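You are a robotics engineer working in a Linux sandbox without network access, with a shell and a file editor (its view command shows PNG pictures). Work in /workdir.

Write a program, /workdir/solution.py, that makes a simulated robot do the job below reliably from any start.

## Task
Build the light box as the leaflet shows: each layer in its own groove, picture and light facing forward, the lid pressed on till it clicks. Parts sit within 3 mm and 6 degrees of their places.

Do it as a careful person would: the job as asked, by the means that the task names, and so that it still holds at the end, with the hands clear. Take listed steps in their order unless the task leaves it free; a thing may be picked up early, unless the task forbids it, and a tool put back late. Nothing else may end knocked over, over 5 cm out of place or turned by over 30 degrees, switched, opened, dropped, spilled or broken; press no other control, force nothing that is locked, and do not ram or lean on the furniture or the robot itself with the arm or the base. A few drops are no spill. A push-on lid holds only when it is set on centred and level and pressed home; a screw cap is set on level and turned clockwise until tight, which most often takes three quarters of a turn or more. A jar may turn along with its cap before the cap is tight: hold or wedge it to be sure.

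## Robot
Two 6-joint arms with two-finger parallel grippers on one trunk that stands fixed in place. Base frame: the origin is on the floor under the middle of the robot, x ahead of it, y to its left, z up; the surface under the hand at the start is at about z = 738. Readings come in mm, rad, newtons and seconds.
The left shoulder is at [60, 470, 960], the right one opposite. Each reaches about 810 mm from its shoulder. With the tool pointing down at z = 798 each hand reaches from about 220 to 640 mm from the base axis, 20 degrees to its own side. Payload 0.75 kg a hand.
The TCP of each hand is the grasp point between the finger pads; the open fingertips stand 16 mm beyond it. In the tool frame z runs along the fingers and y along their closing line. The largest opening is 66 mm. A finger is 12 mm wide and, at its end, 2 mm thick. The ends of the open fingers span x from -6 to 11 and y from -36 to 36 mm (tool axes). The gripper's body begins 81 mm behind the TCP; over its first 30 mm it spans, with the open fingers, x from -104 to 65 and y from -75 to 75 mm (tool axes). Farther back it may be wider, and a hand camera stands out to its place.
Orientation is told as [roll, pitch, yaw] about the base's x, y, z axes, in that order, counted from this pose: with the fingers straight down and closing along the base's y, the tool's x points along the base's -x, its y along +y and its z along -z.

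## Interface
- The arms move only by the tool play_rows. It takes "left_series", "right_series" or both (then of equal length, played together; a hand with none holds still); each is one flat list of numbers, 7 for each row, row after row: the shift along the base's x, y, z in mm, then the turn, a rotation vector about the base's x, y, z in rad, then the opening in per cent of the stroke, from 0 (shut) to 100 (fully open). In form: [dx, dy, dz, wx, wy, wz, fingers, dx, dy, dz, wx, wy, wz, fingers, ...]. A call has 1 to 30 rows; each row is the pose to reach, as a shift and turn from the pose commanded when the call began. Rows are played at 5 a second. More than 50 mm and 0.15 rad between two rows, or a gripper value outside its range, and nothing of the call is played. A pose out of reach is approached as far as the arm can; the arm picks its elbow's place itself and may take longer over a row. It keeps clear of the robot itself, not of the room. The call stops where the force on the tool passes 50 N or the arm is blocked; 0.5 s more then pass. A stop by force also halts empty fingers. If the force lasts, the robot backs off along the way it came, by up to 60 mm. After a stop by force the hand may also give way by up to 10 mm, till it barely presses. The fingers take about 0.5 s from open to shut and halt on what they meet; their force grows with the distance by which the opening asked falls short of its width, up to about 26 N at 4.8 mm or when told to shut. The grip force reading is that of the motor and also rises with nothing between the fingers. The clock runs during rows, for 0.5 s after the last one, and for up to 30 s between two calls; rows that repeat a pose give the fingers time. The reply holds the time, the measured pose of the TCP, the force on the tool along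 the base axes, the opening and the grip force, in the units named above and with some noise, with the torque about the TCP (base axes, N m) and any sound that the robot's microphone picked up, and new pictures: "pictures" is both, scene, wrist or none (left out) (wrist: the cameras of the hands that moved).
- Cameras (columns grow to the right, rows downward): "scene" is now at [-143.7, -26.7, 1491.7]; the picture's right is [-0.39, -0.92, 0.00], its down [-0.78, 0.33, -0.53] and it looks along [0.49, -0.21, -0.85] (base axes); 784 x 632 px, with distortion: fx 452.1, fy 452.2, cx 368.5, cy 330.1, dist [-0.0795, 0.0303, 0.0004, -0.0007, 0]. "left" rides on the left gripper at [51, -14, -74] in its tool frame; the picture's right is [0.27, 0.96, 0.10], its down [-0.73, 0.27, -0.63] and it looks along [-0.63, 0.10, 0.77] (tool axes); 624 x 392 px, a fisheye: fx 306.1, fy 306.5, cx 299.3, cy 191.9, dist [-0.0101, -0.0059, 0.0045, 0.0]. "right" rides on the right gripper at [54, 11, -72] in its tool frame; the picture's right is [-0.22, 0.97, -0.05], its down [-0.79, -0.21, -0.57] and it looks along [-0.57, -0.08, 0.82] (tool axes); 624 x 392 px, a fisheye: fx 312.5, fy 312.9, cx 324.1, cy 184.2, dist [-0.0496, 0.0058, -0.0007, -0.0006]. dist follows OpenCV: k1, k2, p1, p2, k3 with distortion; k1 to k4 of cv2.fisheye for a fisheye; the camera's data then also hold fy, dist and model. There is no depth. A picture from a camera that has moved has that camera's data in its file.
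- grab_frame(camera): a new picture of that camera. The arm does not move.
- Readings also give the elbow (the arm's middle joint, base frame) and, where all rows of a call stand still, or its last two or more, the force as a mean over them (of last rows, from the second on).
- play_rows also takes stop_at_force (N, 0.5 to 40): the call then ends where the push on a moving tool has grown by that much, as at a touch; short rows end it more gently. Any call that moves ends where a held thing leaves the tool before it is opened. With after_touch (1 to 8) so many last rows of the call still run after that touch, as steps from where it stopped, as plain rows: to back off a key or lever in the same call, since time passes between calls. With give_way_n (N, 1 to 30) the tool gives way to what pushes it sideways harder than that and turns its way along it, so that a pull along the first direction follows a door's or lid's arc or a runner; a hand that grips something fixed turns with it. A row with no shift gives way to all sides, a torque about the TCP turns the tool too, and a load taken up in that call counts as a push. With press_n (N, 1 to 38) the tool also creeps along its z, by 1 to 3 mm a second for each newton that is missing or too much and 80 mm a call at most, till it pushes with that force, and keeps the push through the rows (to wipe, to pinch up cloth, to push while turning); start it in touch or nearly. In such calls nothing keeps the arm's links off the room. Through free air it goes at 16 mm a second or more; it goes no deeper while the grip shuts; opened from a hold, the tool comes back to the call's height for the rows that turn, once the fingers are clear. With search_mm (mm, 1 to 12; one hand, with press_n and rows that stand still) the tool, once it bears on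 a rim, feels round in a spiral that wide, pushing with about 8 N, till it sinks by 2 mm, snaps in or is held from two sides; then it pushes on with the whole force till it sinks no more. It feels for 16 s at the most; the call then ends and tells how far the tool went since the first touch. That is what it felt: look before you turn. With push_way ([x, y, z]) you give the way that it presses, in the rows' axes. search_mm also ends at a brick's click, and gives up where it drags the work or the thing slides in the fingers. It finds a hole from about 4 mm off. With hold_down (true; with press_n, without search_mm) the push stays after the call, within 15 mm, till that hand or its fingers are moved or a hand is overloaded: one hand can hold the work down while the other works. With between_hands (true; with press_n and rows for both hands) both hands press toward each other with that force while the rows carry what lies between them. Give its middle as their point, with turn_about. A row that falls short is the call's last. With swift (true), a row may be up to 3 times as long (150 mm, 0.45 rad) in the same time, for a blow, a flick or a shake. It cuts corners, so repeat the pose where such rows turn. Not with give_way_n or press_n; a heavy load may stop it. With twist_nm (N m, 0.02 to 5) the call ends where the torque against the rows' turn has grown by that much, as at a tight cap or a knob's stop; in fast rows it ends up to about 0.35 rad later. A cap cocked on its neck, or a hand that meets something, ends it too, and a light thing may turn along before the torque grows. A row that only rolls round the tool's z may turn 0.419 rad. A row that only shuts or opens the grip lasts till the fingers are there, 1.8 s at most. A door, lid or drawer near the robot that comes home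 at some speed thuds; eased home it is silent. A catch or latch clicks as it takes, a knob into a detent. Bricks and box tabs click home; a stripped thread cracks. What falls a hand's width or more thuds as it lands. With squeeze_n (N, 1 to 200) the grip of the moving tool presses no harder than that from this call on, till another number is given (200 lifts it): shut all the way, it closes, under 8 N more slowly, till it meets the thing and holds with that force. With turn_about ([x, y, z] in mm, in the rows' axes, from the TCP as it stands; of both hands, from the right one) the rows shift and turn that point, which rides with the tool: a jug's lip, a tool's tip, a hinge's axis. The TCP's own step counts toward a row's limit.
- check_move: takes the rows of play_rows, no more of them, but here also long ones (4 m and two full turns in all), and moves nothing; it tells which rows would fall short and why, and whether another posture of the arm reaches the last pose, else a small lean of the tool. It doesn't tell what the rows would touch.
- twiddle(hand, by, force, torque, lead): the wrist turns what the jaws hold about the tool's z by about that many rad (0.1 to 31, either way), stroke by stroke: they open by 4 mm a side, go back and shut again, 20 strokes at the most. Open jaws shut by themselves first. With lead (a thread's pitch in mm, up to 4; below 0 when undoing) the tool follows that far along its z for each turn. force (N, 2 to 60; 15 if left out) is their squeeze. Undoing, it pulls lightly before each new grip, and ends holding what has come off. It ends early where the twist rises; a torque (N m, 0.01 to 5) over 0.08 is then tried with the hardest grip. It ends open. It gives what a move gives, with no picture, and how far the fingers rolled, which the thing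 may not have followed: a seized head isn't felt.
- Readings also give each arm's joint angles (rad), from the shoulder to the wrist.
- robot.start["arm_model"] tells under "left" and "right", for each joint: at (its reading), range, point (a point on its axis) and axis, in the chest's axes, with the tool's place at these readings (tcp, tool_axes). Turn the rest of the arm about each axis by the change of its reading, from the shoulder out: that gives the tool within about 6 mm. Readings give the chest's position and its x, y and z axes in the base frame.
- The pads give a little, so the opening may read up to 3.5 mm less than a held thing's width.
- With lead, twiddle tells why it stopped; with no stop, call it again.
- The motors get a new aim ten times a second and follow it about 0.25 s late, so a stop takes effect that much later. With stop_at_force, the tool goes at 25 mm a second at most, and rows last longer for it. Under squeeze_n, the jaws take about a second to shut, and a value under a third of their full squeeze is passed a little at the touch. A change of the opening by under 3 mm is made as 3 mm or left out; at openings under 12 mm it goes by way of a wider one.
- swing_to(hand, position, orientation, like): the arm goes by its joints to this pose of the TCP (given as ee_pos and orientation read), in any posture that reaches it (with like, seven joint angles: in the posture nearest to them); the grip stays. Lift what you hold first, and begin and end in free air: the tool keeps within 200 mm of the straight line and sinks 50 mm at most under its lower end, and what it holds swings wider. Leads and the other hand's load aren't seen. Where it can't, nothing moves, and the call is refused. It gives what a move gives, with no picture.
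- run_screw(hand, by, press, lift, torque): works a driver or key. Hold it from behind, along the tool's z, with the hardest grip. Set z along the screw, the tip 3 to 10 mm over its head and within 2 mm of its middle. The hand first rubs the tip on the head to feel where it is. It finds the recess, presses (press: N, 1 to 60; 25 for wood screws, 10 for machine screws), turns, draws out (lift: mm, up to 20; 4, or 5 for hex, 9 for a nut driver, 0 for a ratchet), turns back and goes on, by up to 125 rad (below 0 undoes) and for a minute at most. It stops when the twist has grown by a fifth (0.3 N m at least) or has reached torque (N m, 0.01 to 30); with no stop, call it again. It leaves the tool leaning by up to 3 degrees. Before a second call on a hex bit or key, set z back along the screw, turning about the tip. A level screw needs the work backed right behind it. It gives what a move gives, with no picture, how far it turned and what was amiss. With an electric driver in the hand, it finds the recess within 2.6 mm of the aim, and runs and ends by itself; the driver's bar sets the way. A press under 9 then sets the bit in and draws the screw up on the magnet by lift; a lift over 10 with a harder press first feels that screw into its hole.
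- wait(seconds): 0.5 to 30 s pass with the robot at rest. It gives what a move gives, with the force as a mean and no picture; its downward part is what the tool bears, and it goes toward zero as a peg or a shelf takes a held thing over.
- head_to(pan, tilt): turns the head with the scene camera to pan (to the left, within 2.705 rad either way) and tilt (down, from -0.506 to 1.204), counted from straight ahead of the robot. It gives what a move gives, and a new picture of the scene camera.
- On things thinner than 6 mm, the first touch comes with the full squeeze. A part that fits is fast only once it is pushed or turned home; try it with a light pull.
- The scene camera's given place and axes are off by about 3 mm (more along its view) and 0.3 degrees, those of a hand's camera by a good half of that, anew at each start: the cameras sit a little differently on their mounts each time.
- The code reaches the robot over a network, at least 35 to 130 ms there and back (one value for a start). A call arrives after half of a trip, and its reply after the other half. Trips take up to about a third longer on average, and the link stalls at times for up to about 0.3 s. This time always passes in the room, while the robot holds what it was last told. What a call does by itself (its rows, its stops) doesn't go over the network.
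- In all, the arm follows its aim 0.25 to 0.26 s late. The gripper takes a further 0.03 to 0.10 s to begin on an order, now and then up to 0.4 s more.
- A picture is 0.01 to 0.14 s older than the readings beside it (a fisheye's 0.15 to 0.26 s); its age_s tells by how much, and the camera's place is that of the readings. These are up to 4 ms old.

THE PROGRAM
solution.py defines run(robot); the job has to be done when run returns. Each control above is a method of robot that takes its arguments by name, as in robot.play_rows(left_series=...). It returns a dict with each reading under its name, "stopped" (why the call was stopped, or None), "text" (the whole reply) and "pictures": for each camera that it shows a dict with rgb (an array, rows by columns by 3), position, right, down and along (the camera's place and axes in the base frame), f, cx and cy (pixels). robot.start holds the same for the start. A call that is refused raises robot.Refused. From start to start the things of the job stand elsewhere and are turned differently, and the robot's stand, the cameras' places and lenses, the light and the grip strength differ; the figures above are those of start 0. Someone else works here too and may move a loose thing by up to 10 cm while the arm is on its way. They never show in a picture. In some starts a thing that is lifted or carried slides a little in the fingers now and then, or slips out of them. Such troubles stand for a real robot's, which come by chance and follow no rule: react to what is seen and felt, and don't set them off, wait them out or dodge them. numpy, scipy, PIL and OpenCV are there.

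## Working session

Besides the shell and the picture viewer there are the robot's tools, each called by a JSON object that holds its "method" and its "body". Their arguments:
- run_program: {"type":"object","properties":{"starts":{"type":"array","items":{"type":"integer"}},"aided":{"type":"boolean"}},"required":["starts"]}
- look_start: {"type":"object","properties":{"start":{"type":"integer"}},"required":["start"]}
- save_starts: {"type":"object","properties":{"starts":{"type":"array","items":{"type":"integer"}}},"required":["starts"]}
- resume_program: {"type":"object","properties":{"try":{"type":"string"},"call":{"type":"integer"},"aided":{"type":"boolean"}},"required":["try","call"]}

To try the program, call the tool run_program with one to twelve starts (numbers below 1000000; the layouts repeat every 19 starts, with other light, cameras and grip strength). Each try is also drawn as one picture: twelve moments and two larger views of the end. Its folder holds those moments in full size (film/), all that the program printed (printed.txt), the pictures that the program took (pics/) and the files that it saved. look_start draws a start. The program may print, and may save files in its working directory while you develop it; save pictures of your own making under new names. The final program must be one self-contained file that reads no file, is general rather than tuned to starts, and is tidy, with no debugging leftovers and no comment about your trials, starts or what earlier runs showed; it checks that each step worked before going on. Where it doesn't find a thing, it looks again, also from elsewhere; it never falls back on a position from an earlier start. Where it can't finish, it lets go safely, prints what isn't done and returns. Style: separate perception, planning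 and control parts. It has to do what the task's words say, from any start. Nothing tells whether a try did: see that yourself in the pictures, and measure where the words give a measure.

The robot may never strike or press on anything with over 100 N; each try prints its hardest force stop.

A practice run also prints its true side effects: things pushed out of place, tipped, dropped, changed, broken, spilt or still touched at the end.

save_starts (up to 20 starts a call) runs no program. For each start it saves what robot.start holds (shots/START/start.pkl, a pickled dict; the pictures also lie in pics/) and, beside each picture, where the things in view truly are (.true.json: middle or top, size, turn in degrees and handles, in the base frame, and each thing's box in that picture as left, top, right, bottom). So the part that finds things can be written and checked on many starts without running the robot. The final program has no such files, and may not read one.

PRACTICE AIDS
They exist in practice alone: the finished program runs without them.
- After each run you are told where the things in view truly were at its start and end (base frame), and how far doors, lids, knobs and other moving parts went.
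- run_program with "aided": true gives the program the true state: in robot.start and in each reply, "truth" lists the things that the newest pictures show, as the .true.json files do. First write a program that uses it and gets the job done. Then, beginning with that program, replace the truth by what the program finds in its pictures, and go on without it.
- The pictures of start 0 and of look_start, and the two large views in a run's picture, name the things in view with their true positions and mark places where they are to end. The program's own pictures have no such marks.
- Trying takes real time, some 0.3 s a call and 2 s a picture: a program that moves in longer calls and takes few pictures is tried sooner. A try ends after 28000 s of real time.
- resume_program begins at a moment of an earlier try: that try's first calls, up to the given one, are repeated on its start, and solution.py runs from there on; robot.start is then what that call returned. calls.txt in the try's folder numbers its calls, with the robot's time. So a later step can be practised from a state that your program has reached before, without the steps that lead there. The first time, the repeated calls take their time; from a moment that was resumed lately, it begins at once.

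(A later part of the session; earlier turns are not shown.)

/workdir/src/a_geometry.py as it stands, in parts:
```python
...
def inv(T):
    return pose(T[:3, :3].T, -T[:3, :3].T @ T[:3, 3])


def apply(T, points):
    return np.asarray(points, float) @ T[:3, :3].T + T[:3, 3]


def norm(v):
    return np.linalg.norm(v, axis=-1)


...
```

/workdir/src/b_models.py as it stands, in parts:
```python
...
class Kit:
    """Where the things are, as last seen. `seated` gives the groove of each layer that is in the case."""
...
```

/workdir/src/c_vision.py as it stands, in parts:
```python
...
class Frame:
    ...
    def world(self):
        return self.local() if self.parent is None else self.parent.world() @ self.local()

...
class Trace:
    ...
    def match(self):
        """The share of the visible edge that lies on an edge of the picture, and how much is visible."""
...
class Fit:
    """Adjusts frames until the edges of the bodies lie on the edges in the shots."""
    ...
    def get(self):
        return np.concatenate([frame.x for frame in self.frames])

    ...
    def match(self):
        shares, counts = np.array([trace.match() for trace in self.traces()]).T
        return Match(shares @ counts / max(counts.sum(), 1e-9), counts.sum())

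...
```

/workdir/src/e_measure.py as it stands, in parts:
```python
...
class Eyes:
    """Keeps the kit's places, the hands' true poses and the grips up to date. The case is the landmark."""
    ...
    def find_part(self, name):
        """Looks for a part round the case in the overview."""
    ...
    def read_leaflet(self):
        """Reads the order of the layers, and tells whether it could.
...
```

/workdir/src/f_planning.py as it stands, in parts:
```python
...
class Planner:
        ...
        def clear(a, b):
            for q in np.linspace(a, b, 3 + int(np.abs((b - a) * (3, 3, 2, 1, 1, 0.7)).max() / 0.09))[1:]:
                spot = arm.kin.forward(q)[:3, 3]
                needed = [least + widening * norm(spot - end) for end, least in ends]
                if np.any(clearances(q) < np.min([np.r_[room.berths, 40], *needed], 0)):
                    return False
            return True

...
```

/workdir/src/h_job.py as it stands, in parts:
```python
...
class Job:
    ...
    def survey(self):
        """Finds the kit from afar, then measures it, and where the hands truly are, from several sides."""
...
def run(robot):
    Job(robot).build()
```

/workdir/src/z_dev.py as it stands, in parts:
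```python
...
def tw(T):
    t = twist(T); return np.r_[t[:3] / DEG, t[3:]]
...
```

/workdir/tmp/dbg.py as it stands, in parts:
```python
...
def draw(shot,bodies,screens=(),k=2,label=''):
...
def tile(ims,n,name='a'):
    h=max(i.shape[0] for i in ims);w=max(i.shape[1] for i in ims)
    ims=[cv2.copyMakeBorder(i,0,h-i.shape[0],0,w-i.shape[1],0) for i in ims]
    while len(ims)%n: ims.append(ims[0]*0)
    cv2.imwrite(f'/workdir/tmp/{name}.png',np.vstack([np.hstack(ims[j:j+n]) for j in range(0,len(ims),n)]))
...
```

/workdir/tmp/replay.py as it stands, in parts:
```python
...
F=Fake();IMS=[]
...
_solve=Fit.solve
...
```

{"method": "run_program", "body": {"starts": [21140,21160,21180,21200,21220,21240,21260,31337,44021,57123,68450,79999]}}

```text
start 21140: the program ran to its end; ended at 477 s after 315 calls; force stops 0; side effects: none; picture: runs/021_start21140/film.png
truly, at the start (base frame, mm): fir tree layer middle [367.0, -48.0, 792.0], turned -105.0 degrees; light panel middle [575.0, -63.0, 792.0], turned 75.0 degrees; stag layer middle [494.0, 38.0, 792.0], turned -105.0 degrees; hill layer middle [474.0, -454.0, 792.0], turned -105.0 degrees; clear pane middle [274.0, -401.0, 792.0], turned -105.0 degrees; night sky layer middle [343.0, -539.0, 792.0], turned -105.0 degrees; light box lid middle [325.0, -211.0, 756.0], turned 92.0 degrees; light box case middle [445.0, -257.0, 798.0], turned -105.0 degrees; grey project board middle [403.0, -246.0, 746.0], turned -105.0 degrees; hand wheel middle [689.0, 610.0, 767.0], turned 165.0 degrees; top plate middle [664.0, 479.0, 753.0], turned -105.0 degrees; light box leaflet middle [653.0, -478.0, 871.0], turned -105.0 degrees; press parts board middle [738.0, 519.0, 749.0], turned -105.0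 degrees; black thumb nut middle [767.0, 585.0, 748.0], turned -105.0 degrees; pressure block middle [725.0, 401.0, 752.0], turned -65.0 degrees
truly, at the end (base frame, mm): fir tree layer middle [438.0, -256.0, 802.0], turned -105.0 degrees; stag layer middle [427.0, -253.0, 802.0], turned -105.0 degrees; hill layer middle [449.0, -259.0, 802.0], turned -105.0 degrees; clear pane middle [415.0, -250.0, 802.0], turned -105.0 degrees; light box lid middle [444.0, -257.0, 862.0], turned 75.0 degrees; light box leaflet middle [653.0, -478.0, 871.0], turned -105.0 degrees
The light box is built.
calls 316 pics 78 real 575 cpu 20

start 21160: the program ran to its end; ended at 637 s after 412 calls; force stops 0; side effects: none; picture: runs/021_start21160/film.png
truly, at the start (base frame, mm): fir tree layer middle [417.0, 181.0, 806.0], turned -80.0 degrees; light panel middle [620.0, 256.0, 806.0], turned 100.0 degrees; stag layer middle [500.0, 316.0, 806.0], turned -80.0 degrees; hill layer middle [692.0, -157.0, 806.0], turned -80.0 degrees; clear pane middle [477.0, -188.0, 806.0], turned -80.0 degrees; night sky layer middle [604.0, -294.0, 806.0], turned -80.0 degrees; light box lid middle [430.0, -4.0, 768.0], turned 77.0 degrees; top plate middle [474.0, 779.0, 764.0], turned -80.0 degrees; hand wheel middle [444.0, 905.0, 777.0], turned -170.0 degrees; press parts board middle [524.0, 844.0, 760.0], turned -80.0 degrees; pressure block middle [555.0, 782.0, 763.0], turned -32.0 degrees; black thumb nut middle [524.0, 914.0, 759.0], turned -80.0 degrees; foil roll middle [608.0, 801.0, 774.0], turned -170.0 degrees
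truly, at the end (base frame, mm): fir tree layer middle [574.0, 15.0, 816.0], turned -80.0 degrees; stag layer middle [562.0, 13.0, 816.0], turned -80.0 degrees; hill layer middle [585.0, 17.0, 816.0], turned -80.0 degrees; clear pane middle [549.0, 11.0, 816.0], turned -80.0 degrees; light box lid middle [580.0, 16.0, 878.0], turned 100.0 degrees; top plate middle [474.0, 779.0, 764.0], turned -80.0 degrees; pressure block middle [555.0, 782.0, 763.0], turned -32.0 degrees; hand wheel middle [444.0, 905.0, 777.0], turned -170.0 degrees
The light box is built.
calls 413 pics 90 real 773 cpu 34

start 21180: the program ran to its end; ended at 554 s after 346 calls; force stops 0; side effects: none; picture: runs/021_start21180/film.png
truly, at the start (base frame, mm): fir tree layer middle [349.0, 167.0, 808.0], turned -79.0 degrees; light panel middle [544.0, 241.0, 808.0], turned 100.0 degrees; stag layer middle [430.0, 297.0, 808.0], turned -80.0 degrees; hill layer middle [614.0, -150.0, 808.0], turned -79.0 degrees; clear pane middle [417.0, -187.0, 808.0], turned -80.0 degrees; night sky layer middle [532.0, -281.0, 808.0], turned -80.0 degrees; light box lid middle [374.0, -12.0, 772.0], turned 100.0 degrees; light box case middle [509.0, 13.0, 813.0], turned -80.0 degrees; grey project board middle [467.0, 5.0, 762.0], turned -80.0 degrees
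truly, at the end (base frame, mm): fir tree layer middle [502.0, 11.0, 817.0], turned -79.0 degrees; stag layer middle [492.0, 9.0, 817.0], turned -80.0 degrees; hill layer middle [514.0, 13.0, 817.0], turned -79.0 degrees; clear pane middle [480.0, 8.0, 817.0], turned -79.0 degrees; light box lid middle [509.0, 13.0, 876.0], turned 101.0 degrees; top plate middle [396.0, 775.0, 769.0], turned -80.0 degrees; pressure block middle [488.0, 744.0, 768.0], turned -48.0 degrees; press parts board middle [445.0, 840.0, 765.0], turned -80.0 degrees; foil roll middle [528.0, 799.0, 779.0], turned -170.0 degrees
The light box is built.
calls 347 pics 82 real 668 cpu 26

start 21200: the program ran to its end; ended at 560 s after 356 calls; force stops 0; side effects: none; picture: runs/021_start21200/film.png
truly, at the start (base frame, mm): fir tree layer middle [382.0, 61.0, 803.0], turned -104.0 degrees; light panel middle [584.0, 49.0, 803.0], turned 76.0 degrees; stag layer middle [501.0, 147.0, 803.0], turned -104.0 degrees; hill layer middle [490.0, -333.0, 803.0], turned -104.0 degrees; clear pane middle [294.0, -283.0, 803.0], turned -104.0 degrees; night sky layer middle [363.0, -417.0, 803.0], turned -104.0 degrees; light box lid middle [336.0, -115.0, 768.0], turned 84.0 degrees; light box case middle [459.0, -142.0, 809.0], turned -104.0 degrees; grey project board middle [418.0, -131.0, 758.0], turned -104.0 degrees; top plate middle [671.0, 596.0, 766.0], turned -104.0 degrees; hand wheel middle [695.0, 730.0, 779.0], turned 168.0 degrees; light box leaflet middle [674.0, -363.0, 878.0], turned -108.0 degrees
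truly, at the end (base frame, mm): fir tree layer middle [452.0, -141.0, 812.0], turned -104.0 degrees; stag layer middle [441.0, -138.0, 812.0], turned -104.0 degrees; hill layer middle [463.0, -143.0, 812.0], turned -104.0 degrees; clear pane middle [430.0, -135.0, 812.0], turned -104.0 degrees; light box lid middle [459.0, -142.0, 871.0], turned 76.0 degrees
The light box is built.
calls 357 pics 84 real 676 cpu 25

start 21220: the program ran to its end; ended at 634 s after 397 calls; force stops 0; side effects: none; picture: runs/021_start21220/film.png
truly, at the start (base frame, mm): fir tree layer middle [433.0, 98.0, 791.0], turned -92.0 degrees; light panel middle [640.0, 129.0, 791.0], turned 88.0 degrees; stag layer middle [539.0, 210.0, 791.0], turned -92.0 degrees; hill layer middle [627.0, -276.0, 791.0], turned -92.0 degrees; clear pane middle [417.0, -269.0, 791.0], turned -92.0 degrees; night sky layer middle [518.0, -388.0, 791.0], turned -92.0 degrees; light box lid middle [417.0, -73.0, 755.0], turned -78.0 degrees; light box case middle [555.0, -90.0, 797.0], turned -92.0 degrees; grey project board middle [512.0, -88.0, 745.0], turned -92.0 degrees
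truly, at the end (base frame, mm): fir tree layer middle [547.0, -90.0, 801.0], turned -92.0 degrees; stag layer middle [536.0, -89.0, 801.0], turned -92.0 degrees; hill layer middle [559.0, -90.0, 801.0], turned -92.0 degrees; clear pane middle [524.0, -88.0, 801.0], turned -92.0 degrees; light box lid middle [555.0, -90.0, 861.0], turned -92.0 degrees; top plate middle [601.0, 672.0, 754.0], turned -92.0 degrees
The light box is built.
calls 398 pics 87 real 749 cpu 32

start 21240: the program ran to its end; ended at 530 s after 318 calls; force stops 0; side effects: none; picture: runs/021_start21240/film.png
truly, at the start (base frame, mm): fir tree layer middle [326.0, 4.0, 797.0], turned -104.0 degrees; light panel middle [520.0, -5.0, 797.0], turned 79.0 degrees; stag layer middle [454.0, 94.0, 797.0], turned -103.0 degrees; hill layer middle [444.0, -406.0, 797.0], turned -104.0 degrees; clear pane middle [237.0, -357.0, 797.0], turned -103.0 degrees; night sky layer middle [313.0, -496.0, 797.0], turned -103.0 degrees; light box lid middle [284.0, -171.0, 760.0], turned 81.0 degrees; light box case middle [410.0, -207.0, 803.0], turned -103.0 degrees; grey project board middle [367.0, -197.0, 750.0], turned -103.0 degrees
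truly, at the end (base frame, mm): fir tree layer middle [402.0, -206.0, 806.0], turned -104.0 degrees; stag layer middle [391.0, -203.0, 806.0], turned -103.0 degrees; hill layer middle [413.0, -209.0, 806.0], turned -103.0 degrees; clear pane middle [380.0, -200.0, 806.0], turned -103.0 degrees; light box lid middle [409.0, -207.0, 868.0], turned 77.0 degrees; top plate middle [604.0, 530.0, 759.0], turned -103.0 degrees
The light box is built.
calls 319 pics 78 real 605 cpu 23

start 21260: the program ran to its end; ended at 591 s after 370 calls; force stops 0; side effects: none; picture: runs/021_start21260/film.png
truly, at the start (base frame, mm): fir tree layer middle [359.0, 88.0, 796.0], turned -78.0 degrees; light panel middle [550.0, 168.0, 796.0], turned 102.0 degrees; stag layer middle [431.0, 219.0, 796.0], turned -78.0 degrees; hill layer middle [632.0, -218.0, 796.0], turned -78.0 degrees; clear pane middle [438.0, -260.0, 796.0], turned -78.0 degrees; night sky layer middle [554.0, -350.0, 796.0], turned -78.0 degrees; light box lid middle [396.0, -87.0, 761.0], turned 111.0 degrees; top plate middle [354.0, 742.0, 757.0], turned -90.0 degrees; hand wheel middle [349.0, 825.0, 771.0], turned -167.0 degrees; pressure block middle [473.0, 708.0, 757.0], turned -72.0 degrees; press parts board middle [433.0, 766.0, 754.0], turned -78.0 degrees; black thumb nut middle [430.0, 837.0, 753.0], turned -78.0 degrees; foil roll middle [519.0, 727.0, 768.0], turned -168.0 degrees; black thumb nut middle [494.0, 851.0, 753.0], turned -78.0 degrees; light box case middle [522.0, -59.0, 802.0], turned -78.0 degrees; grey project board middle [481.0, -68.0, 751.0], turned -78.0 degrees
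truly, at the end (base frame, mm): fir tree layer middle [516.0, -60.0, 805.0], turned -78.0 degrees; stag layer middle [505.0, -61.0, 805.0], turned -78.0 degrees; hill layer middle [527.0, -57.0, 805.0], turned -78.0 degrees; clear pane middle [494.0, -64.0, 805.0], turned -78.0 degrees; light box lid middle [523.0, -58.0, 864.0], turned 102.0 degrees; top plate middle [354.0, 742.0, 757.0], turned -90.0 degrees; pressure block middle [473.0, 708.0, 757.0], turned -72.0 degrees; hand wheel middle [349.0, 825.0, 771.0], turned -167.0 degrees; press parts board middle [433.0, 766.0, 754.0], turned -78.0 degrees; foil roll middle [519.0, 727.0, 768.0], turned -168.0 degrees; black thumb nut middle [430.0, 837.0, 753.0], turned -78.0 degrees; black thumb nut middle [494.0, 851.0, 753.0], turned -78.0 degrees
The light box is built.
calls 371 pics 87 real 753 cpu 27

start 31337: the program ran to its end; ended at 536 s after 335 calls; force stops 0; side effects: none; picture: runs/021_start31337/film.png
truly, at the start (base frame, mm): fir tree layer middle [351.0, 100.0, 799.0], turned -104.0 degrees; light panel middle [561.0, 89.0, 799.0], turned 77.0 degrees; stag layer middle [474.0, 188.0, 799.0], turned -103.0 degrees; hill layer middle [466.0, -301.0, 799.0], turned -103.0 degrees; clear pane middle [268.0, -253.0, 799.0], turned -103.0 degrees; night sky layer middle [337.0, -388.0, 799.0], turned -103.0 degrees; light box lid middle [312.0, -87.0, 763.0], turned -98.0 degrees; light box case middle [436.0, -107.0, 804.0], turned -103.0 degrees; grey project board middle [394.0, -97.0, 753.0], turned -103.0 degrees; light box leaflet middle [671.0, -306.0, 869.0], turned -105.0 degrees
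truly, at the end (base frame, mm): fir tree layer middle [428.0, -104.0, 808.0], turned -103.0 degrees; stag layer middle [418.0, -102.0, 808.0], turned -103.0 degrees; hill layer middle [440.0, -107.0, 808.0], turned -103.0 degrees; clear pane middle [406.0, -100.0, 808.0], turned -103.0 degrees; light box lid middle [435.0, -106.0, 868.0], turned -103.0 degrees
The light box is built.
calls 336 pics 80 real 663 cpu 22

start 44021: the program ran to its end; ended at 527 s after 325 calls; force stops 0; side effects: none; picture: runs/021_start44021/film.png
truly, at the start (base frame, mm): fir tree layer middle [326.0, 4.0, 797.0], turned -104.0 degrees; light panel middle [520.0, -5.0, 797.0], turned 79.0 degrees; stag layer middle [454.0, 94.0, 797.0], turned -103.0 degrees; hill layer middle [444.0, -407.0, 797.0], turned -104.0 degrees; clear pane middle [237.0, -357.0, 797.0], turned -103.0 degrees; night sky layer middle [313.0, -496.0, 797.0], turned -103.0 degrees; light box lid middle [284.0, -171.0, 760.0], turned 81.0 degrees; light box case middle [410.0, -207.0, 803.0], turned -103.0 degrees; light box leaflet middle [654.0, -395.0, 869.0], turned -104.0 degrees; grey project board middle [367.0, -197.0, 750.0], turned -103.0 degrees
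truly, at the end (base frame, mm): fir tree layer middle [407.0, -207.0, 806.0], turned -103.0 degrees; stag layer middle [396.0, -204.0, 806.0], turned -103.0 degrees; hill layer middle [418.0, -210.0, 806.0], turned -103.0 degrees; clear pane middle [384.0, -202.0, 806.0], turned -103.0 degrees; light box lid middle [413.0, -208.0, 868.0], turned 77.0 degrees; top plate middle [604.0, 530.0, 759.0], turned -103.0 degrees
The light box is built.
calls 326 pics 80 real 631 cpu 22

start 57123: the program ran to its end; ended at 519 s after 329 calls; force stops 0; side effects: none; picture: runs/021_start57123/film.png
truly, at the start (base frame, mm): fir tree layer middle [349.0, 70.0, 794.0], turned -87.0 degrees; light panel middle [552.0, 116.0, 794.0], turned 92.0 degrees; stag layer middle [447.0, 187.0, 794.0], turned -88.0 degrees; hill layer middle [567.0, -281.0, 794.0], turned -88.0 degrees; clear pane middle [364.0, -290.0, 794.0], turned -88.0 degrees; night sky layer middle [469.0, -399.0, 794.0], turned -88.0 degrees; light box lid middle [348.0, -110.0, 759.0], turned 92.0 degrees; top plate middle [471.0, 656.0, 758.0], turned -88.0 degrees; hand wheel middle [454.0, 806.0, 774.0], turned -178.0 degrees; light box case middle [485.0, -105.0, 800.0], turned -88.0 degrees; pressure block middle [551.0, 650.0, 757.0], turned -83.0 degrees; press parts board middle [539.0, 723.0, 754.0], turned -88.0 degrees; grey project board middle [443.0, -106.0, 749.0], turned -88.0 degrees; black thumb nut middle [548.0, 805.0, 751.0], turned -88.0 degrees; foil roll middle [628.0, 662.0, 770.0], turned -178.0 degrees; black thumb nut middle [624.0, 808.0, 751.0], turned -88.0 degrees
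truly, at the end (base frame, mm): fir tree layer middle [479.0, -104.0, 804.0], turned -88.0 degrees; stag layer middle [467.0, -105.0, 804.0], turned -87.0 degrees; hill layer middle [490.0, -104.0, 804.0], turned -87.0 degrees; clear pane middle [456.0, -105.0, 804.0], turned -87.0 degrees; light box lid middle [485.0, -104.0, 863.0], turned 92.0 degrees; top plate middle [471.0, 656.0, 758.0], turned -88.0 degrees; pressure block middle [551.0, 650.0, 757.0], turned -83.0 degrees; press parts board middle [539.0, 723.0, 754.0], turned -88.0 degrees
The light box is built.
calls 330 pics 80 real 593 cpu 25

start 68450: the program ran to its end; ended at 533 s after 313 calls; force stops 0; side effects: none; picture: runs/021_start68450/film.png
truly, at the start (base frame, mm): fir tree layer middle [367.0, -48.0, 792.0], turned -105.0 degrees; light panel middle [575.0, -63.0, 792.0], turned 75.0 degrees; stag layer middle [495.0, 37.0, 792.0], turned -105.0 degrees; hill layer middle [474.0, -454.0, 792.0], turned -105.0 degrees; clear pane middle [274.0, -401.0, 792.0], turned -105.0 degrees; night sky layer middle [343.0, -539.0, 792.0], turned -105.0 degrees; light box lid middle [325.0, -211.0, 756.0], turned 92.0 degrees; light box case middle [445.0, -257.0, 798.0], turned -105.0 degrees; grey project board middle [403.0, -246.0, 746.0], turned -105.0 degrees; light box leaflet middle [653.0, -478.0, 871.0], turned -105.0 degrees
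truly, at the end (base frame, mm): fir tree layer middle [439.0, -256.0, 802.0], turned -105.0 degrees; stag layer middle [427.0, -253.0, 802.0], turned -105.0 degrees; hill layer middle [450.0, -259.0, 802.0], turned -105.0 degrees; clear pane middle [416.0, -250.0, 802.0], turned -105.0 degrees; light box lid middle [445.0, -257.0, 862.0], turned 75.0 degrees; light box leaflet middle [653.0, -478.0, 871.0], turned -105.0 degrees
The light box is built.
calls 314 pics 76 real 604 cpu 25

start 79999: the program ran to its end; ended at 534 s after 337 calls; force stops 0; side effects: none; picture: runs/021_start79999/film.png
truly, at the start (base frame, mm): fir tree layer middle [349.0, 70.0, 794.0], turned -87.0 degrees; light panel middle [552.0, 116.0, 794.0], turned 92.0 degrees; stag layer middle [447.0, 187.0, 794.0], turned -88.0 degrees; hill layer middle [567.0, -281.0, 794.0], turned -88.0 degrees; clear pane middle [366.0, -290.0, 794.0], turned -88.0 degrees; night sky layer middle [469.0, -399.0, 794.0], turned -88.0 degrees; light box lid middle [348.0, -110.0, 759.0], turned 92.0 degrees; light box case middle [485.0, -105.0, 800.0], turned -88.0 degrees; grey project board middle [443.0, -106.0, 749.0], turned -88.0 degrees
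truly, at the end (base frame, mm): fir tree layer middle [479.0, -105.0, 804.0], turned -88.0 degrees; stag layer middle [467.0, -105.0, 804.0], turned -88.0 degrees; hill layer middle [490.0, -105.0, 804.0], turned -88.0 degrees; clear pane middle [456.0, -106.0, 804.0], turned -88.0 degrees; light box lid middle [485.0, -105.0, 863.0], turned 92.0 degrees; top plate middle [471.0, 656.0, 758.0], turned -88.0 degrees; hand wheel middle [454.0, 806.0, 774.0], turned -178.0 degrees; pressure block middle [551.0, 650.0, 757.0], turned -83.0 degrees; press parts board middle [539.0, 723.0, 754.0], turned -88.0 degrees
The light box is built.
calls 338 pics 80 real 617 cpu 24
```

```bash
cd /workdir; python3 tmp/audit.py '021*' 8; grep -n "plan\|drawn" runs/021_start44021/notes.txt | cut -c1-150
```

```text
21140 z 0.2 -0.5 0.1 0.1 0.0 0.6 -0.4 miss 15 press 8 15 snap #302 moved
21160 z -0.2 -1.1 0.2 -0.1 0.2 0.6 -0.3 miss 15 press 8 15 22 snap #399 moved
     #355 TROUBLE lid the fingers missed it
21180 z -0.1 -1.4 0.2 0.4 0.4 0.8 -0.5 miss 15 press 8 15 snap #333 moved
21200 z -0.1 -0.4 0.2 0.2 0.2 0.6 -0.7 miss 16 press 8 15 snap #344 moved
21220 z 0.0 -0.0 0.5 0.3 0.5 0.7 -0.4 miss 14 press 8 15 22 snap #383 moved
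     #43 TROUBLE panel the fingers met something
21240 z -0.6 0.4 -0.1 0.1 0.1 0.2 -0.5 miss 15 press 8 15 snap #306 moved
21260 z -0.2 -0.9 0.0 -0.1 -0.1 0.4 -0.5 miss 17 press 8 snap #356 moved
31337 z 0.1 -0.7 0.3 0.2 -0.1 0.9 -0.3 miss 15 press 8 15 snap #322 moved
44021 z -0.5 0.1 0.0 0.1 -0.0 0.3 -1.1 miss 16 press 8 15 22 snap #313 moved
57123 z -0.3 -0.8 0.1 0.1 0.2 0.5 -0.5 miss 15 press 8 snap #315 moved
68450 z 0.2 -0.7 0.3 0.4 0.2 0.8 -0.4 miss 14 press 8 15 22 snap #300 moved
79999 z -0.2 -1.0 0.2 0.1 -0.1 0.5 -0.4 miss 15 press 8 15 22 snap #323 moved
3:#27 plan panel R(y0 z96 l30^)
4:#44 drawn 0.7 [ 2.3  2.  18.2] [22.9 19.7 -3.8] 4.9
5:#45 drawn 0.7 [ 1.7 -0.1 35.6] [-5.3 -3.4 -7.3] 4.9
10:#70 plan night R(y0 z96 l-30^)
11:#83 drawn 0.7 [ 0.5 -0.2 14. ] [ -1.9   1.2 -10.5] 1.9
12:#84 drawn 0.7 [ 0.4  0.1 28.1] [ -1.5   0.9 -10.2] 1.9
17:#107 plan hill R(y0 z101 l-30^)
18:#119 drawn 0.7 [ 0.5 -0.4 14.2] [-2.6  1.1 -9. ] 1.9
19:#120 drawn 0.7 [-0.2 -0.4 28.5] [-1.1  0.4 -8.5] 1.9
25:#149 plan fir R(y0 z101 l-30^)
26:#168 drawn 0.7 [ 2.   0.1 13.2] [-1.8 -3.1 -8.8] 1.9
27:#169 drawn 0.7 [ 0.8  0.4 27.3] [-0.7 -2.2 -8.7] 1.9
32:#193 plan stag R(y0 z99 l-40^)
33:#212 drawn 0.7 [ 0.7  0.2 15.6] [ 0.9  1.5 -7.9] 1.9
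34:#213 drawn 0.7 [ 0.6 -0.2 30.4] [-2.9 -2.3 -7.6] 1.9
39:#237 plan pane R(y0 z96 l30^)
40:#250 drawn 0.7 [-0.9 -0.8 13. ] [ -3.8  -1.1 -10.6] 1.1
41:#251 drawn 0.7 [ 0.9 -1.1 27.3] [-1.9 -1.5 -8.8] 1.1
47:#280 plan lid R(y2 z32 l15^)
48:#292 drawn 0.7 [ 0.8 -0.2 13.8] [-0.5 -1.2 -9.4] 22.0
49:#293 drawn 0.7 [ 0.8 -0.6 28. ] [ -2.   -2.5 -10.1] 22.0
```

```bash
cd /workdir && grep -h -B3 -A3 TROUBLE runs/021_start21160/notes.txt runs/021_start21220/notes.txt runs/016_start190/notes.txt runs/016_start193/notes.txt | cut -c1-170; grep -n head_to runs/019_start20960/calls.txt; cat tmp/calls.py; python3 tmp/calls.py '021_start21160' 346 356
```

```text
#335 release [ 0.4 -0.1 -0.  -0.9  1.3 21.9]
#341 seated pane [ 0.6 ]
#341 plan lid L(y5 z31 l33^)
#355 TROUBLE lid the fingers missed it
#363 plan lid L(y5 z31 l33^)
#373 drawn 0.7 [-0.5  0.2  8.3] [-2.6  1.6 -9.1] 22.4
#374 drawn 0.7 [ 0.1  0.9 18.1] [ 13.  -13.2 -10.1] 22.4
--
#26 survey 6
#26 order ['panel', 'night', 'hill', 'fir', 'stag', 'pane', 'lid']
#26 plan panel L(y-63 z83 l-55^)R(y0 z95 l30^)L(y-30 z9 l-135^)R(y-25 z92 l-48^)
#43 TROUBLE panel the fingers met something
#52 plan panel L(y-48 z92 l-48^ s5)R(y0 z96 l20^)L(y30 z9 l135^)R(y0 z92 l-48^)
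#64 drawn 0.7 [-0.1 -0.6 12.8] [35.6 -8.5 -7.7] 4.9
#65 drawn 0.7 [ 0.1  0.2 24.5] [ 8.  -1.7 -7.6] 4.9
--
#231 plan pane R(y0 z94 l30^)
#244 drawn 0.7 [ 0.4 -0.4 13.1] [ -1.5   1.4 -11.2] 1.8
#245 play_rows stopped in row 4 (right hand): the held thing left the tool; the commanded pose is now the measured one
#245 TROUBLE pane it has slipped out of the fingers
#255 plan pane R(y0 z95 l20^)
#267 drawn 0.7 [ 0.2 -0.2 13.9] [  1.6   0.8 -10.6] 1.3
#268 drawn 0.7 [-0.5 -0.2 27.2] [  1.5   1.3 -10.8] 1.3
--
#292 release [ 0.2 -0.1 -0.3 -0.3  0.7 19.4]
#298 seated pane [ 0.3 ]
#298 plan lid R(y2 z32 l15^)
#304 TROUBLE lid it is not where it was
#312 plan lid R(y0 z32 l-0^)
#321 drawn 0.7 [-0.1 -0.5 13.5] [ -1.1   1.1 -10.9] 21.3
#322 drawn 0.7 [ 0.7 -1.2 26.9] [-0.7  0.7 -9.5] 21.3
--
#305 release [ 0.  -0.2 -0.  -0.2 -0.8 21.4]
#311 seated pane [ 1.0 ]
#311 plan lid R(y2 z32 l11^)
#326 TROUBLE lid the fingers missed it
#334 plan lid R(y1 z32 l4^)
#344 drawn 0.7 [-0.7  0.3 11.7] [-0.2 -0.6 -9.1] 20.7
#345 drawn 0.7 [-0.8  0.3 23.5] [ 0.   0.7 -8.6] 20.7
5:5 12.0 s head_to
330:330 516.3 s head_to
import pickle,sys,glob,numpy as np
L=pickle.load(open(glob.glob('/workdir/runs/'+sys.argv[1])[0]+'/log.pkl','rb'))
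np.set_printoptions(precision=1,suppress=True,linewidth=200)
for i,(n,k,r) in enumerate(L):
    if not int(sys.argv[2])<=i<=int(sys.argv[3]) or n!='play_rows': continue
    o={a:b for a,b in k.items() if not a.endswith('series')}
    if len(sys.argv)>4 and not o: continue
    for s in ('left','right'):
        if s+'_series' in k:
            R=np.reshape(k[s+'_series'],(-1,7));print(i,s[0],len(R),'d',R[-1,:3],f'o{R[-1,6]:.0f}','p',np.array(r[s+'_ee_pos']),'F',np.array(r[s+'_wrist_force']),'w',r[s+'_grip_width'],*o.values(),'STOP' if r['stopped'] else '')
348 l 3 d [ -0.   -1.  -29.3] o70 p [428.7   2.  817.2] F [ 3.4 -2.1  4.5] w 46.0 
350 l 8 d [  5.5  -2.3 -27. ] o70 p [428.8   3.  784.6] F [-11.   10.5   6.1] w 46.0 
352 l 3 d [0. 0. 0.] o0 p [429.6   2.1 784.7] F [-10.3   9.    5.2] w 0.0 200 
353 l 3 d [0. 0. 0.] o70 p [430.2   2.7 784.2] F [-12.3  10.9   5. ] w 46.4 
354 l 5 d [-0.4 -3.6 74.5] o70 p [428.9   3.  832.3] F [-0.5  1.5 -8.1] w 46.4 
356 l 7 d [-2.   4.6 74.2] o70 p [428.    4.  907.1] F [-1.2  0.3 -9.3] w 46.4 
```

```bash
cd /workdir && cat > tmp/surprise.py <<'EOF'
import sys
sys.argv=['x',sys.argv[1],'100000','100000']
__name__='x'
exec(open('/workdir/tmp/replay.py').read())
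R=[];NOTE=[]
_reg=Eyes.register
def solve2(s,*a,**k):
    m=_solve(s,*a,**k)
    if sys._getframe(1).f_code.co_name=='register': LAST[:]=[m,s.get()@s.get()]
    return m
LAST=[]
def reg(s,g,gs):
    LAST.clear();before=inv(g.hand.world())@s.kit.case;ok=_reg(s,g,gs)
    if LAST: d=inv(before)@inv(g.hand.world())@s.kit.case;R.append((F.i,ok,round(LAST[0].share,2),round(LAST[0].count),round(LAST[1],1),round(norm(apply(d,(0,0,70))-(0,0,70)),1)))
    return ok
Fit.solve=solve2;Eyes.register=reg
_note=Kit.note
def note(s,n,p):
    if n in s.loose and norm(s.loose[n][:3,3]-p[:3,3])>8: NOTE.append((F.i,n,tw(inv(s.loose[n])@p)))
    _note(s,n,p)
Kit.note=note
try: run(F)
except Done: pass
R=[tuple(float(v) for v in r) for r in R]
print(sys.argv[1],len(R),F.i,'fails',[r for r in R if not r[1]],'top',sorted([r for r in R if r[1]],key=lambda r:-r[4])[:3],NOTE)
EOF
nproc; for d in runs/021*; do echo $(basename $d); done | OMP_NUM_THREADS=1 xargs -P 6 -n1 python3 tmp/surprise.py | grep -v "is built"
```

```text
2
021_start21140 62 315 fails [] top [(15.0, 1.0, 0.91, 174.0, 10.1, 57.2), (21.0, 1.0, 0.93, 212.0, 3.4, 10.4), (15.0, 1.0, 1.0, 217.0, 2.0, 8.9)] []
021_start21240 62 318 fails [] top [(15.0, 1.0, 0.87, 172.0, 2.2, 26.1), (15.0, 1.0, 0.87, 171.0, 1.1, 12.9), (257.0, 1.0, 0.99, 99.0, 0.7, 0.4)] []
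021_start21200 67 356 fails [] top [(15.0, 1.0, 0.91, 208.0, 5.2, 37.1), (15.0, 1.0, 0.94, 203.0, 3.5, 26.4), (89.0, 1.0, 0.95, 64.0, 1.4, 2.4)] [(27, 'panel', array([-0. , -0.2,  0.1,  8.3,  1.9,  3.5])), (27, 'night', array([ 0. ,  0.1,  0. , -7.4,  1.6,  3.1])), (27, 'hill', array([-0.1,  0.2,  0.1, -8.6,  0.9,  3. ])), (27, 'stag', array([-0. ,  0.1,  0. , -6.8, -2.1,  3.8]))]
021_start21180 61 346 fails [] top [(128.0, 1.0, 0.96, 100.0, 5.3, 7.8), (14.0, 1.0, 0.89, 200.0, 2.7, 15.0), (26.0, 1.0, 0.95, 186.0, 2.7, 4.7)] []
021_start21220 69 397 fails [] top [(29.0, 1.0, 0.64, 76.0, 2.9, 7.1), (26.0, 1.0, 0.96, 181.0, 1.7, 3.6), (20.0, 1.0, 0.99, 212.0, 1.6, 8.1)] []
021_start21160 66 412 fails [] top [(14.0, 1.0, 0.89, 193.0, 6.2, 19.0), (14.0, 1.0, 0.91, 210.0, 1.9, 12.2), (26.0, 1.0, 0.96, 194.0, 1.2, 7.4)] [(363, 'lid', array([  0. ,   0.2,   0. ,   6.8, -29.8,   0.6]))]
021_start31337 62 335 fails [] top [(15.0, 1.0, 1.0, 186.0, 2.2, 29.5), (15.0, 1.0, 0.94, 227.0, 0.9, 11.6), (49.0, 1.0, 0.99, 124.0, 0.9, 14.5)] []
021_start44021 67 325 fails [] top [(259.0, 1.0, 0.97, 169.0, 2.9, 4.4), (263.0, 1.0, 0.97, 156.0, 2.7, 4.1), (259.0, 1.0, 0.96, 80.0, 2.5, 3.7)] []
021_start21260 69 370 fails [] top [(14.0, 1.0, 0.94, 171.0, 3.5, 31.1), (96.0, 1.0, 0.85, 89.0, 3.4, 0.3), (14.0, 1.0, 0.92, 201.0, 2.4, 12.1)] []
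021_start57123 65 329 fails [] top [(15.0, 1.0, 0.89, 178.0, 2.1, 13.8), (31.0, 1.0, 0.85, 87.0, 1.1, 3.6), (49.0, 1.0, 0.91, 91.0, 1.0, 8.8)] []
021_start68450 61 313 fails [] top [(15.0, 1.0, 0.87, 162.0, 10.4, 56.7), (21.0, 1.0, 0.9, 203.0, 5.1, 18.2), (15.0, 1.0, 0.99, 230.0, 2.4, 15.3)] []
021_start79999 67 337 fails [] top [(14.0, 1.0, 0.94, 197.0, 2.9, 8.3), (14.0, 1.0, 0.91, 200.0, 1.6, 23.0), (26.0, 1.0, 0.97, 179.0, 0.6, 4.4)] []
```

```bash
cd /workdir && cat > tmp/wristfind.py <<'EOF'
import sys
sys.argv=['x',sys.argv[1],'100000','100000']
__name__='x'
exec(open('/workdir/tmp/replay.py').read())
G=[];_gl=Eyes.glance
def gl(s,a):
    g=_gl(s,a);G.append(g);return g
Eyes.glance=gl
job=Job(F);job.survey();kit=job.kit;true=dict(kit.loose);ims=[]
for g in G:
    job.eyes.overview=g.shot;out=[]
    for n in kit.order:
        ok=job.eyes.find_part(n)
        out.append(f"{n}:{norm(kit.loose[n][:3,3]-true[n][:3,3]):.0f}" if ok else f'{n}:-')
        kit.loose=dict(true)
    print(g.arm.side,*out,'leaflet',job.eyes.read_leaflet());ims.append(draw(g.shot,[],k=1))
tile(ims,3)
EOF
for s in 21140 21260 21160; do OMP_NUM_THREADS=1 python3 tmp/wristfind.py 021_start$s; done
```

```text
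left panel:1 night:- hill:1 fir:- stag:- pane:- lid:4 leaflet False
right panel:324 night:- hill:1 fir:- stag:- pane:- lid:1 leaflet False
left panel:0 night:- hill:- fir:- stag:- pane:- lid:1 leaflet False
right panel:- night:0 hill:0 fir:- stag:- pane:- lid:1 leaflet False
left panel:318 night:17 hill:1 fir:- stag:- pane:1 lid:- leaflet True
right panel:319 night:- hill:0 fir:- stag:- pane:- lid:1 leaflet False
left panel:3 night:590 hill:- fir:- stag:- pane:- lid:- leaflet False
right panel:22 night:670 hill:1 fir:- stag:- pane:- lid:3 leaflet False
left panel:0 night:- hill:2 fir:- stag:- pane:- lid:1 leaflet False
right panel:2 night:695 hill:3 fir:2 stag:3 pane:- lid:- leaflet False
left panel:- night:672 hill:2 fir:- stag:- pane:- lid:1 leaflet True
right panel:- night:658 hill:- fir:- stag:- pane:- lid:2 leaflet False
left panel:363 night:- hill:- fir:- stag:- pane:- lid:0 leaflet False
right panel:268 night:669 hill:10 fir:- stag:- pane:- lid:- leaflet False
left panel:0 night:- hill:1 fir:- stag:- pane:- lid:0 leaflet False
right panel:1 night:672 hill:0 fir:1 stag:- pane:- lid:- leaflet False
left panel:- night:676 hill:3 fir:- stag:- pane:- lid:1 leaflet False
right panel:- night:669 hill:- fir:- stag:- pane:- lid:2 leaflet False
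```

View /workdir/tmp/a.png

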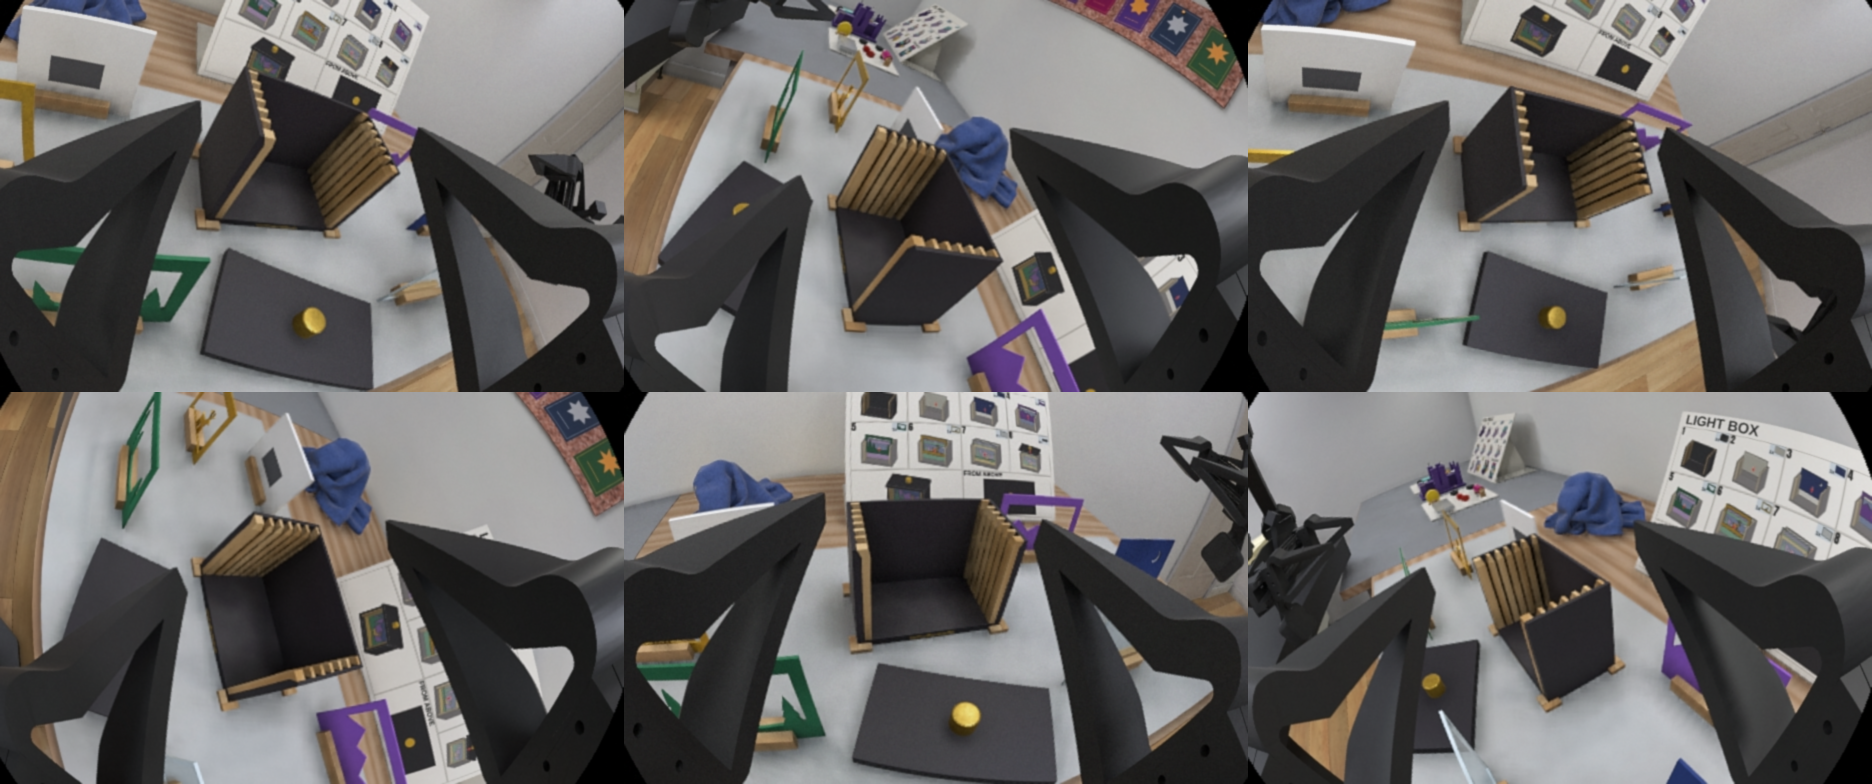

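```bash
cd /workdir && cat > tmp/wristfind.py <<'EOF'
import sys
sys.argv=['x',sys.argv[1],'100000','100000']
__name__='x'
exec(open('/workdir/tmp/replay.py').read())
G=[];_gl=Eyes.glance
def gl(s,a):
    g=_gl(s,a);G.append(g.shot);return g
Eyes.glance=gl
job=Job(F);job.survey();kit=job.kit;true=dict(kit.loose);LAST=[]
_settle=Fit.settle
def settle(s,*a):
    _settle(s,*a);LAST[:]=[s.match()];return s
Fit.settle=settle
for sh in [job.eyes.overview]+G:
    job.eyes.overview=sh
    for n in kit.order:
        if job.eyes.find_part(n):
            p=(inv(kit.case)@kit.loose[n])[:2,3]
            print('wrist' if sh.view.fisheye else 'head',n,round(norm(kit.loose[n][:3,3]-true[n][:3,3])),round(LAST[0].share,2),round(LAST[0].count),*p.round())
        kit.loose=dict(true)
EOF
for d in runs/021* runs/018*; do echo $(basename $d); done | OMP_NUM_THREADS=1 xargs -P 2 -n1 python3 tmp/wristfind.py > tmp/wf.txt; cat > tmp/wfsum.py <<'EOF'
import collections,numpy as np
D=collections.defaultdict(list)
for l in open('/workdir/tmp/wf.txt'):
    w=l.split();D[w[0],w[1],'true' if float(w[2])<10 else 'near' if float(w[2])<40 else 'FALSE'].append([float(v) for v in w[3:]])
for k in sorted(D):
    a=np.array(D[k]);print(*k,len(a),'share',np.percentile(a[:,0],[0,10,50,100]).round(2),'count',a[:,1].min(),*(['x',a[:,2].min(),a[:,2].max()] if k[2]=='FALSE' else []))
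EOF
python3 tmp/wfsum.py
```

```text
head fir true 24 share [0.96 0.97 0.99 1.  ] count 47.0
head hill true 24 share [0.93 0.95 0.99 1.  ] count 41.0
head lid true 24 share [0.96 0.98 1.   1.  ] count 93.0
head night true 24 share [0.9  0.93 0.94 0.99] count 40.0
head pane true 24 share [0.86 0.93 0.97 0.99] count 43.0
head panel true 24 share [0.82 0.83 0.87 0.98] count 43.0
head stag true 24 share [0.94 0.97 0.99 1.  ] count 46.0
wrist fir true 15 share [0.62 0.8  0.93 1.  ] count 75.0
wrist hill near 1 share [0.36 0.36 0.36 0.36] count 61.0
wrist hill true 104 share [0.5  0.59 0.76 0.99] count 59.0
wrist lid true 121 share [0.43 0.64 0.89 0.98] count 102.0
wrist night FALSE 48 share [0.03 0.1  0.14 0.31] count 45.0 x -35.0 310.0
wrist night near 22 share [0.03 0.14 0.34 0.63] count 47.0
wrist night true 23 share [0.43 0.63 0.9  0.97] count 50.0
wrist pane true 10 share [0.64 0.65 0.68 0.93] count 78.0
wrist panel FALSE 31 share [0.12 0.21 0.27 0.45] count 90.0 x -111.0 260.0
wrist panel near 4 share [0.37 0.4  0.48 0.55] count 79.0
wrist panel true 44 share [0.45 0.69 0.86 0.97] count 72.0
wrist stag true 10 share [0.65 0.67 0.92 0.97] count 71.0
```

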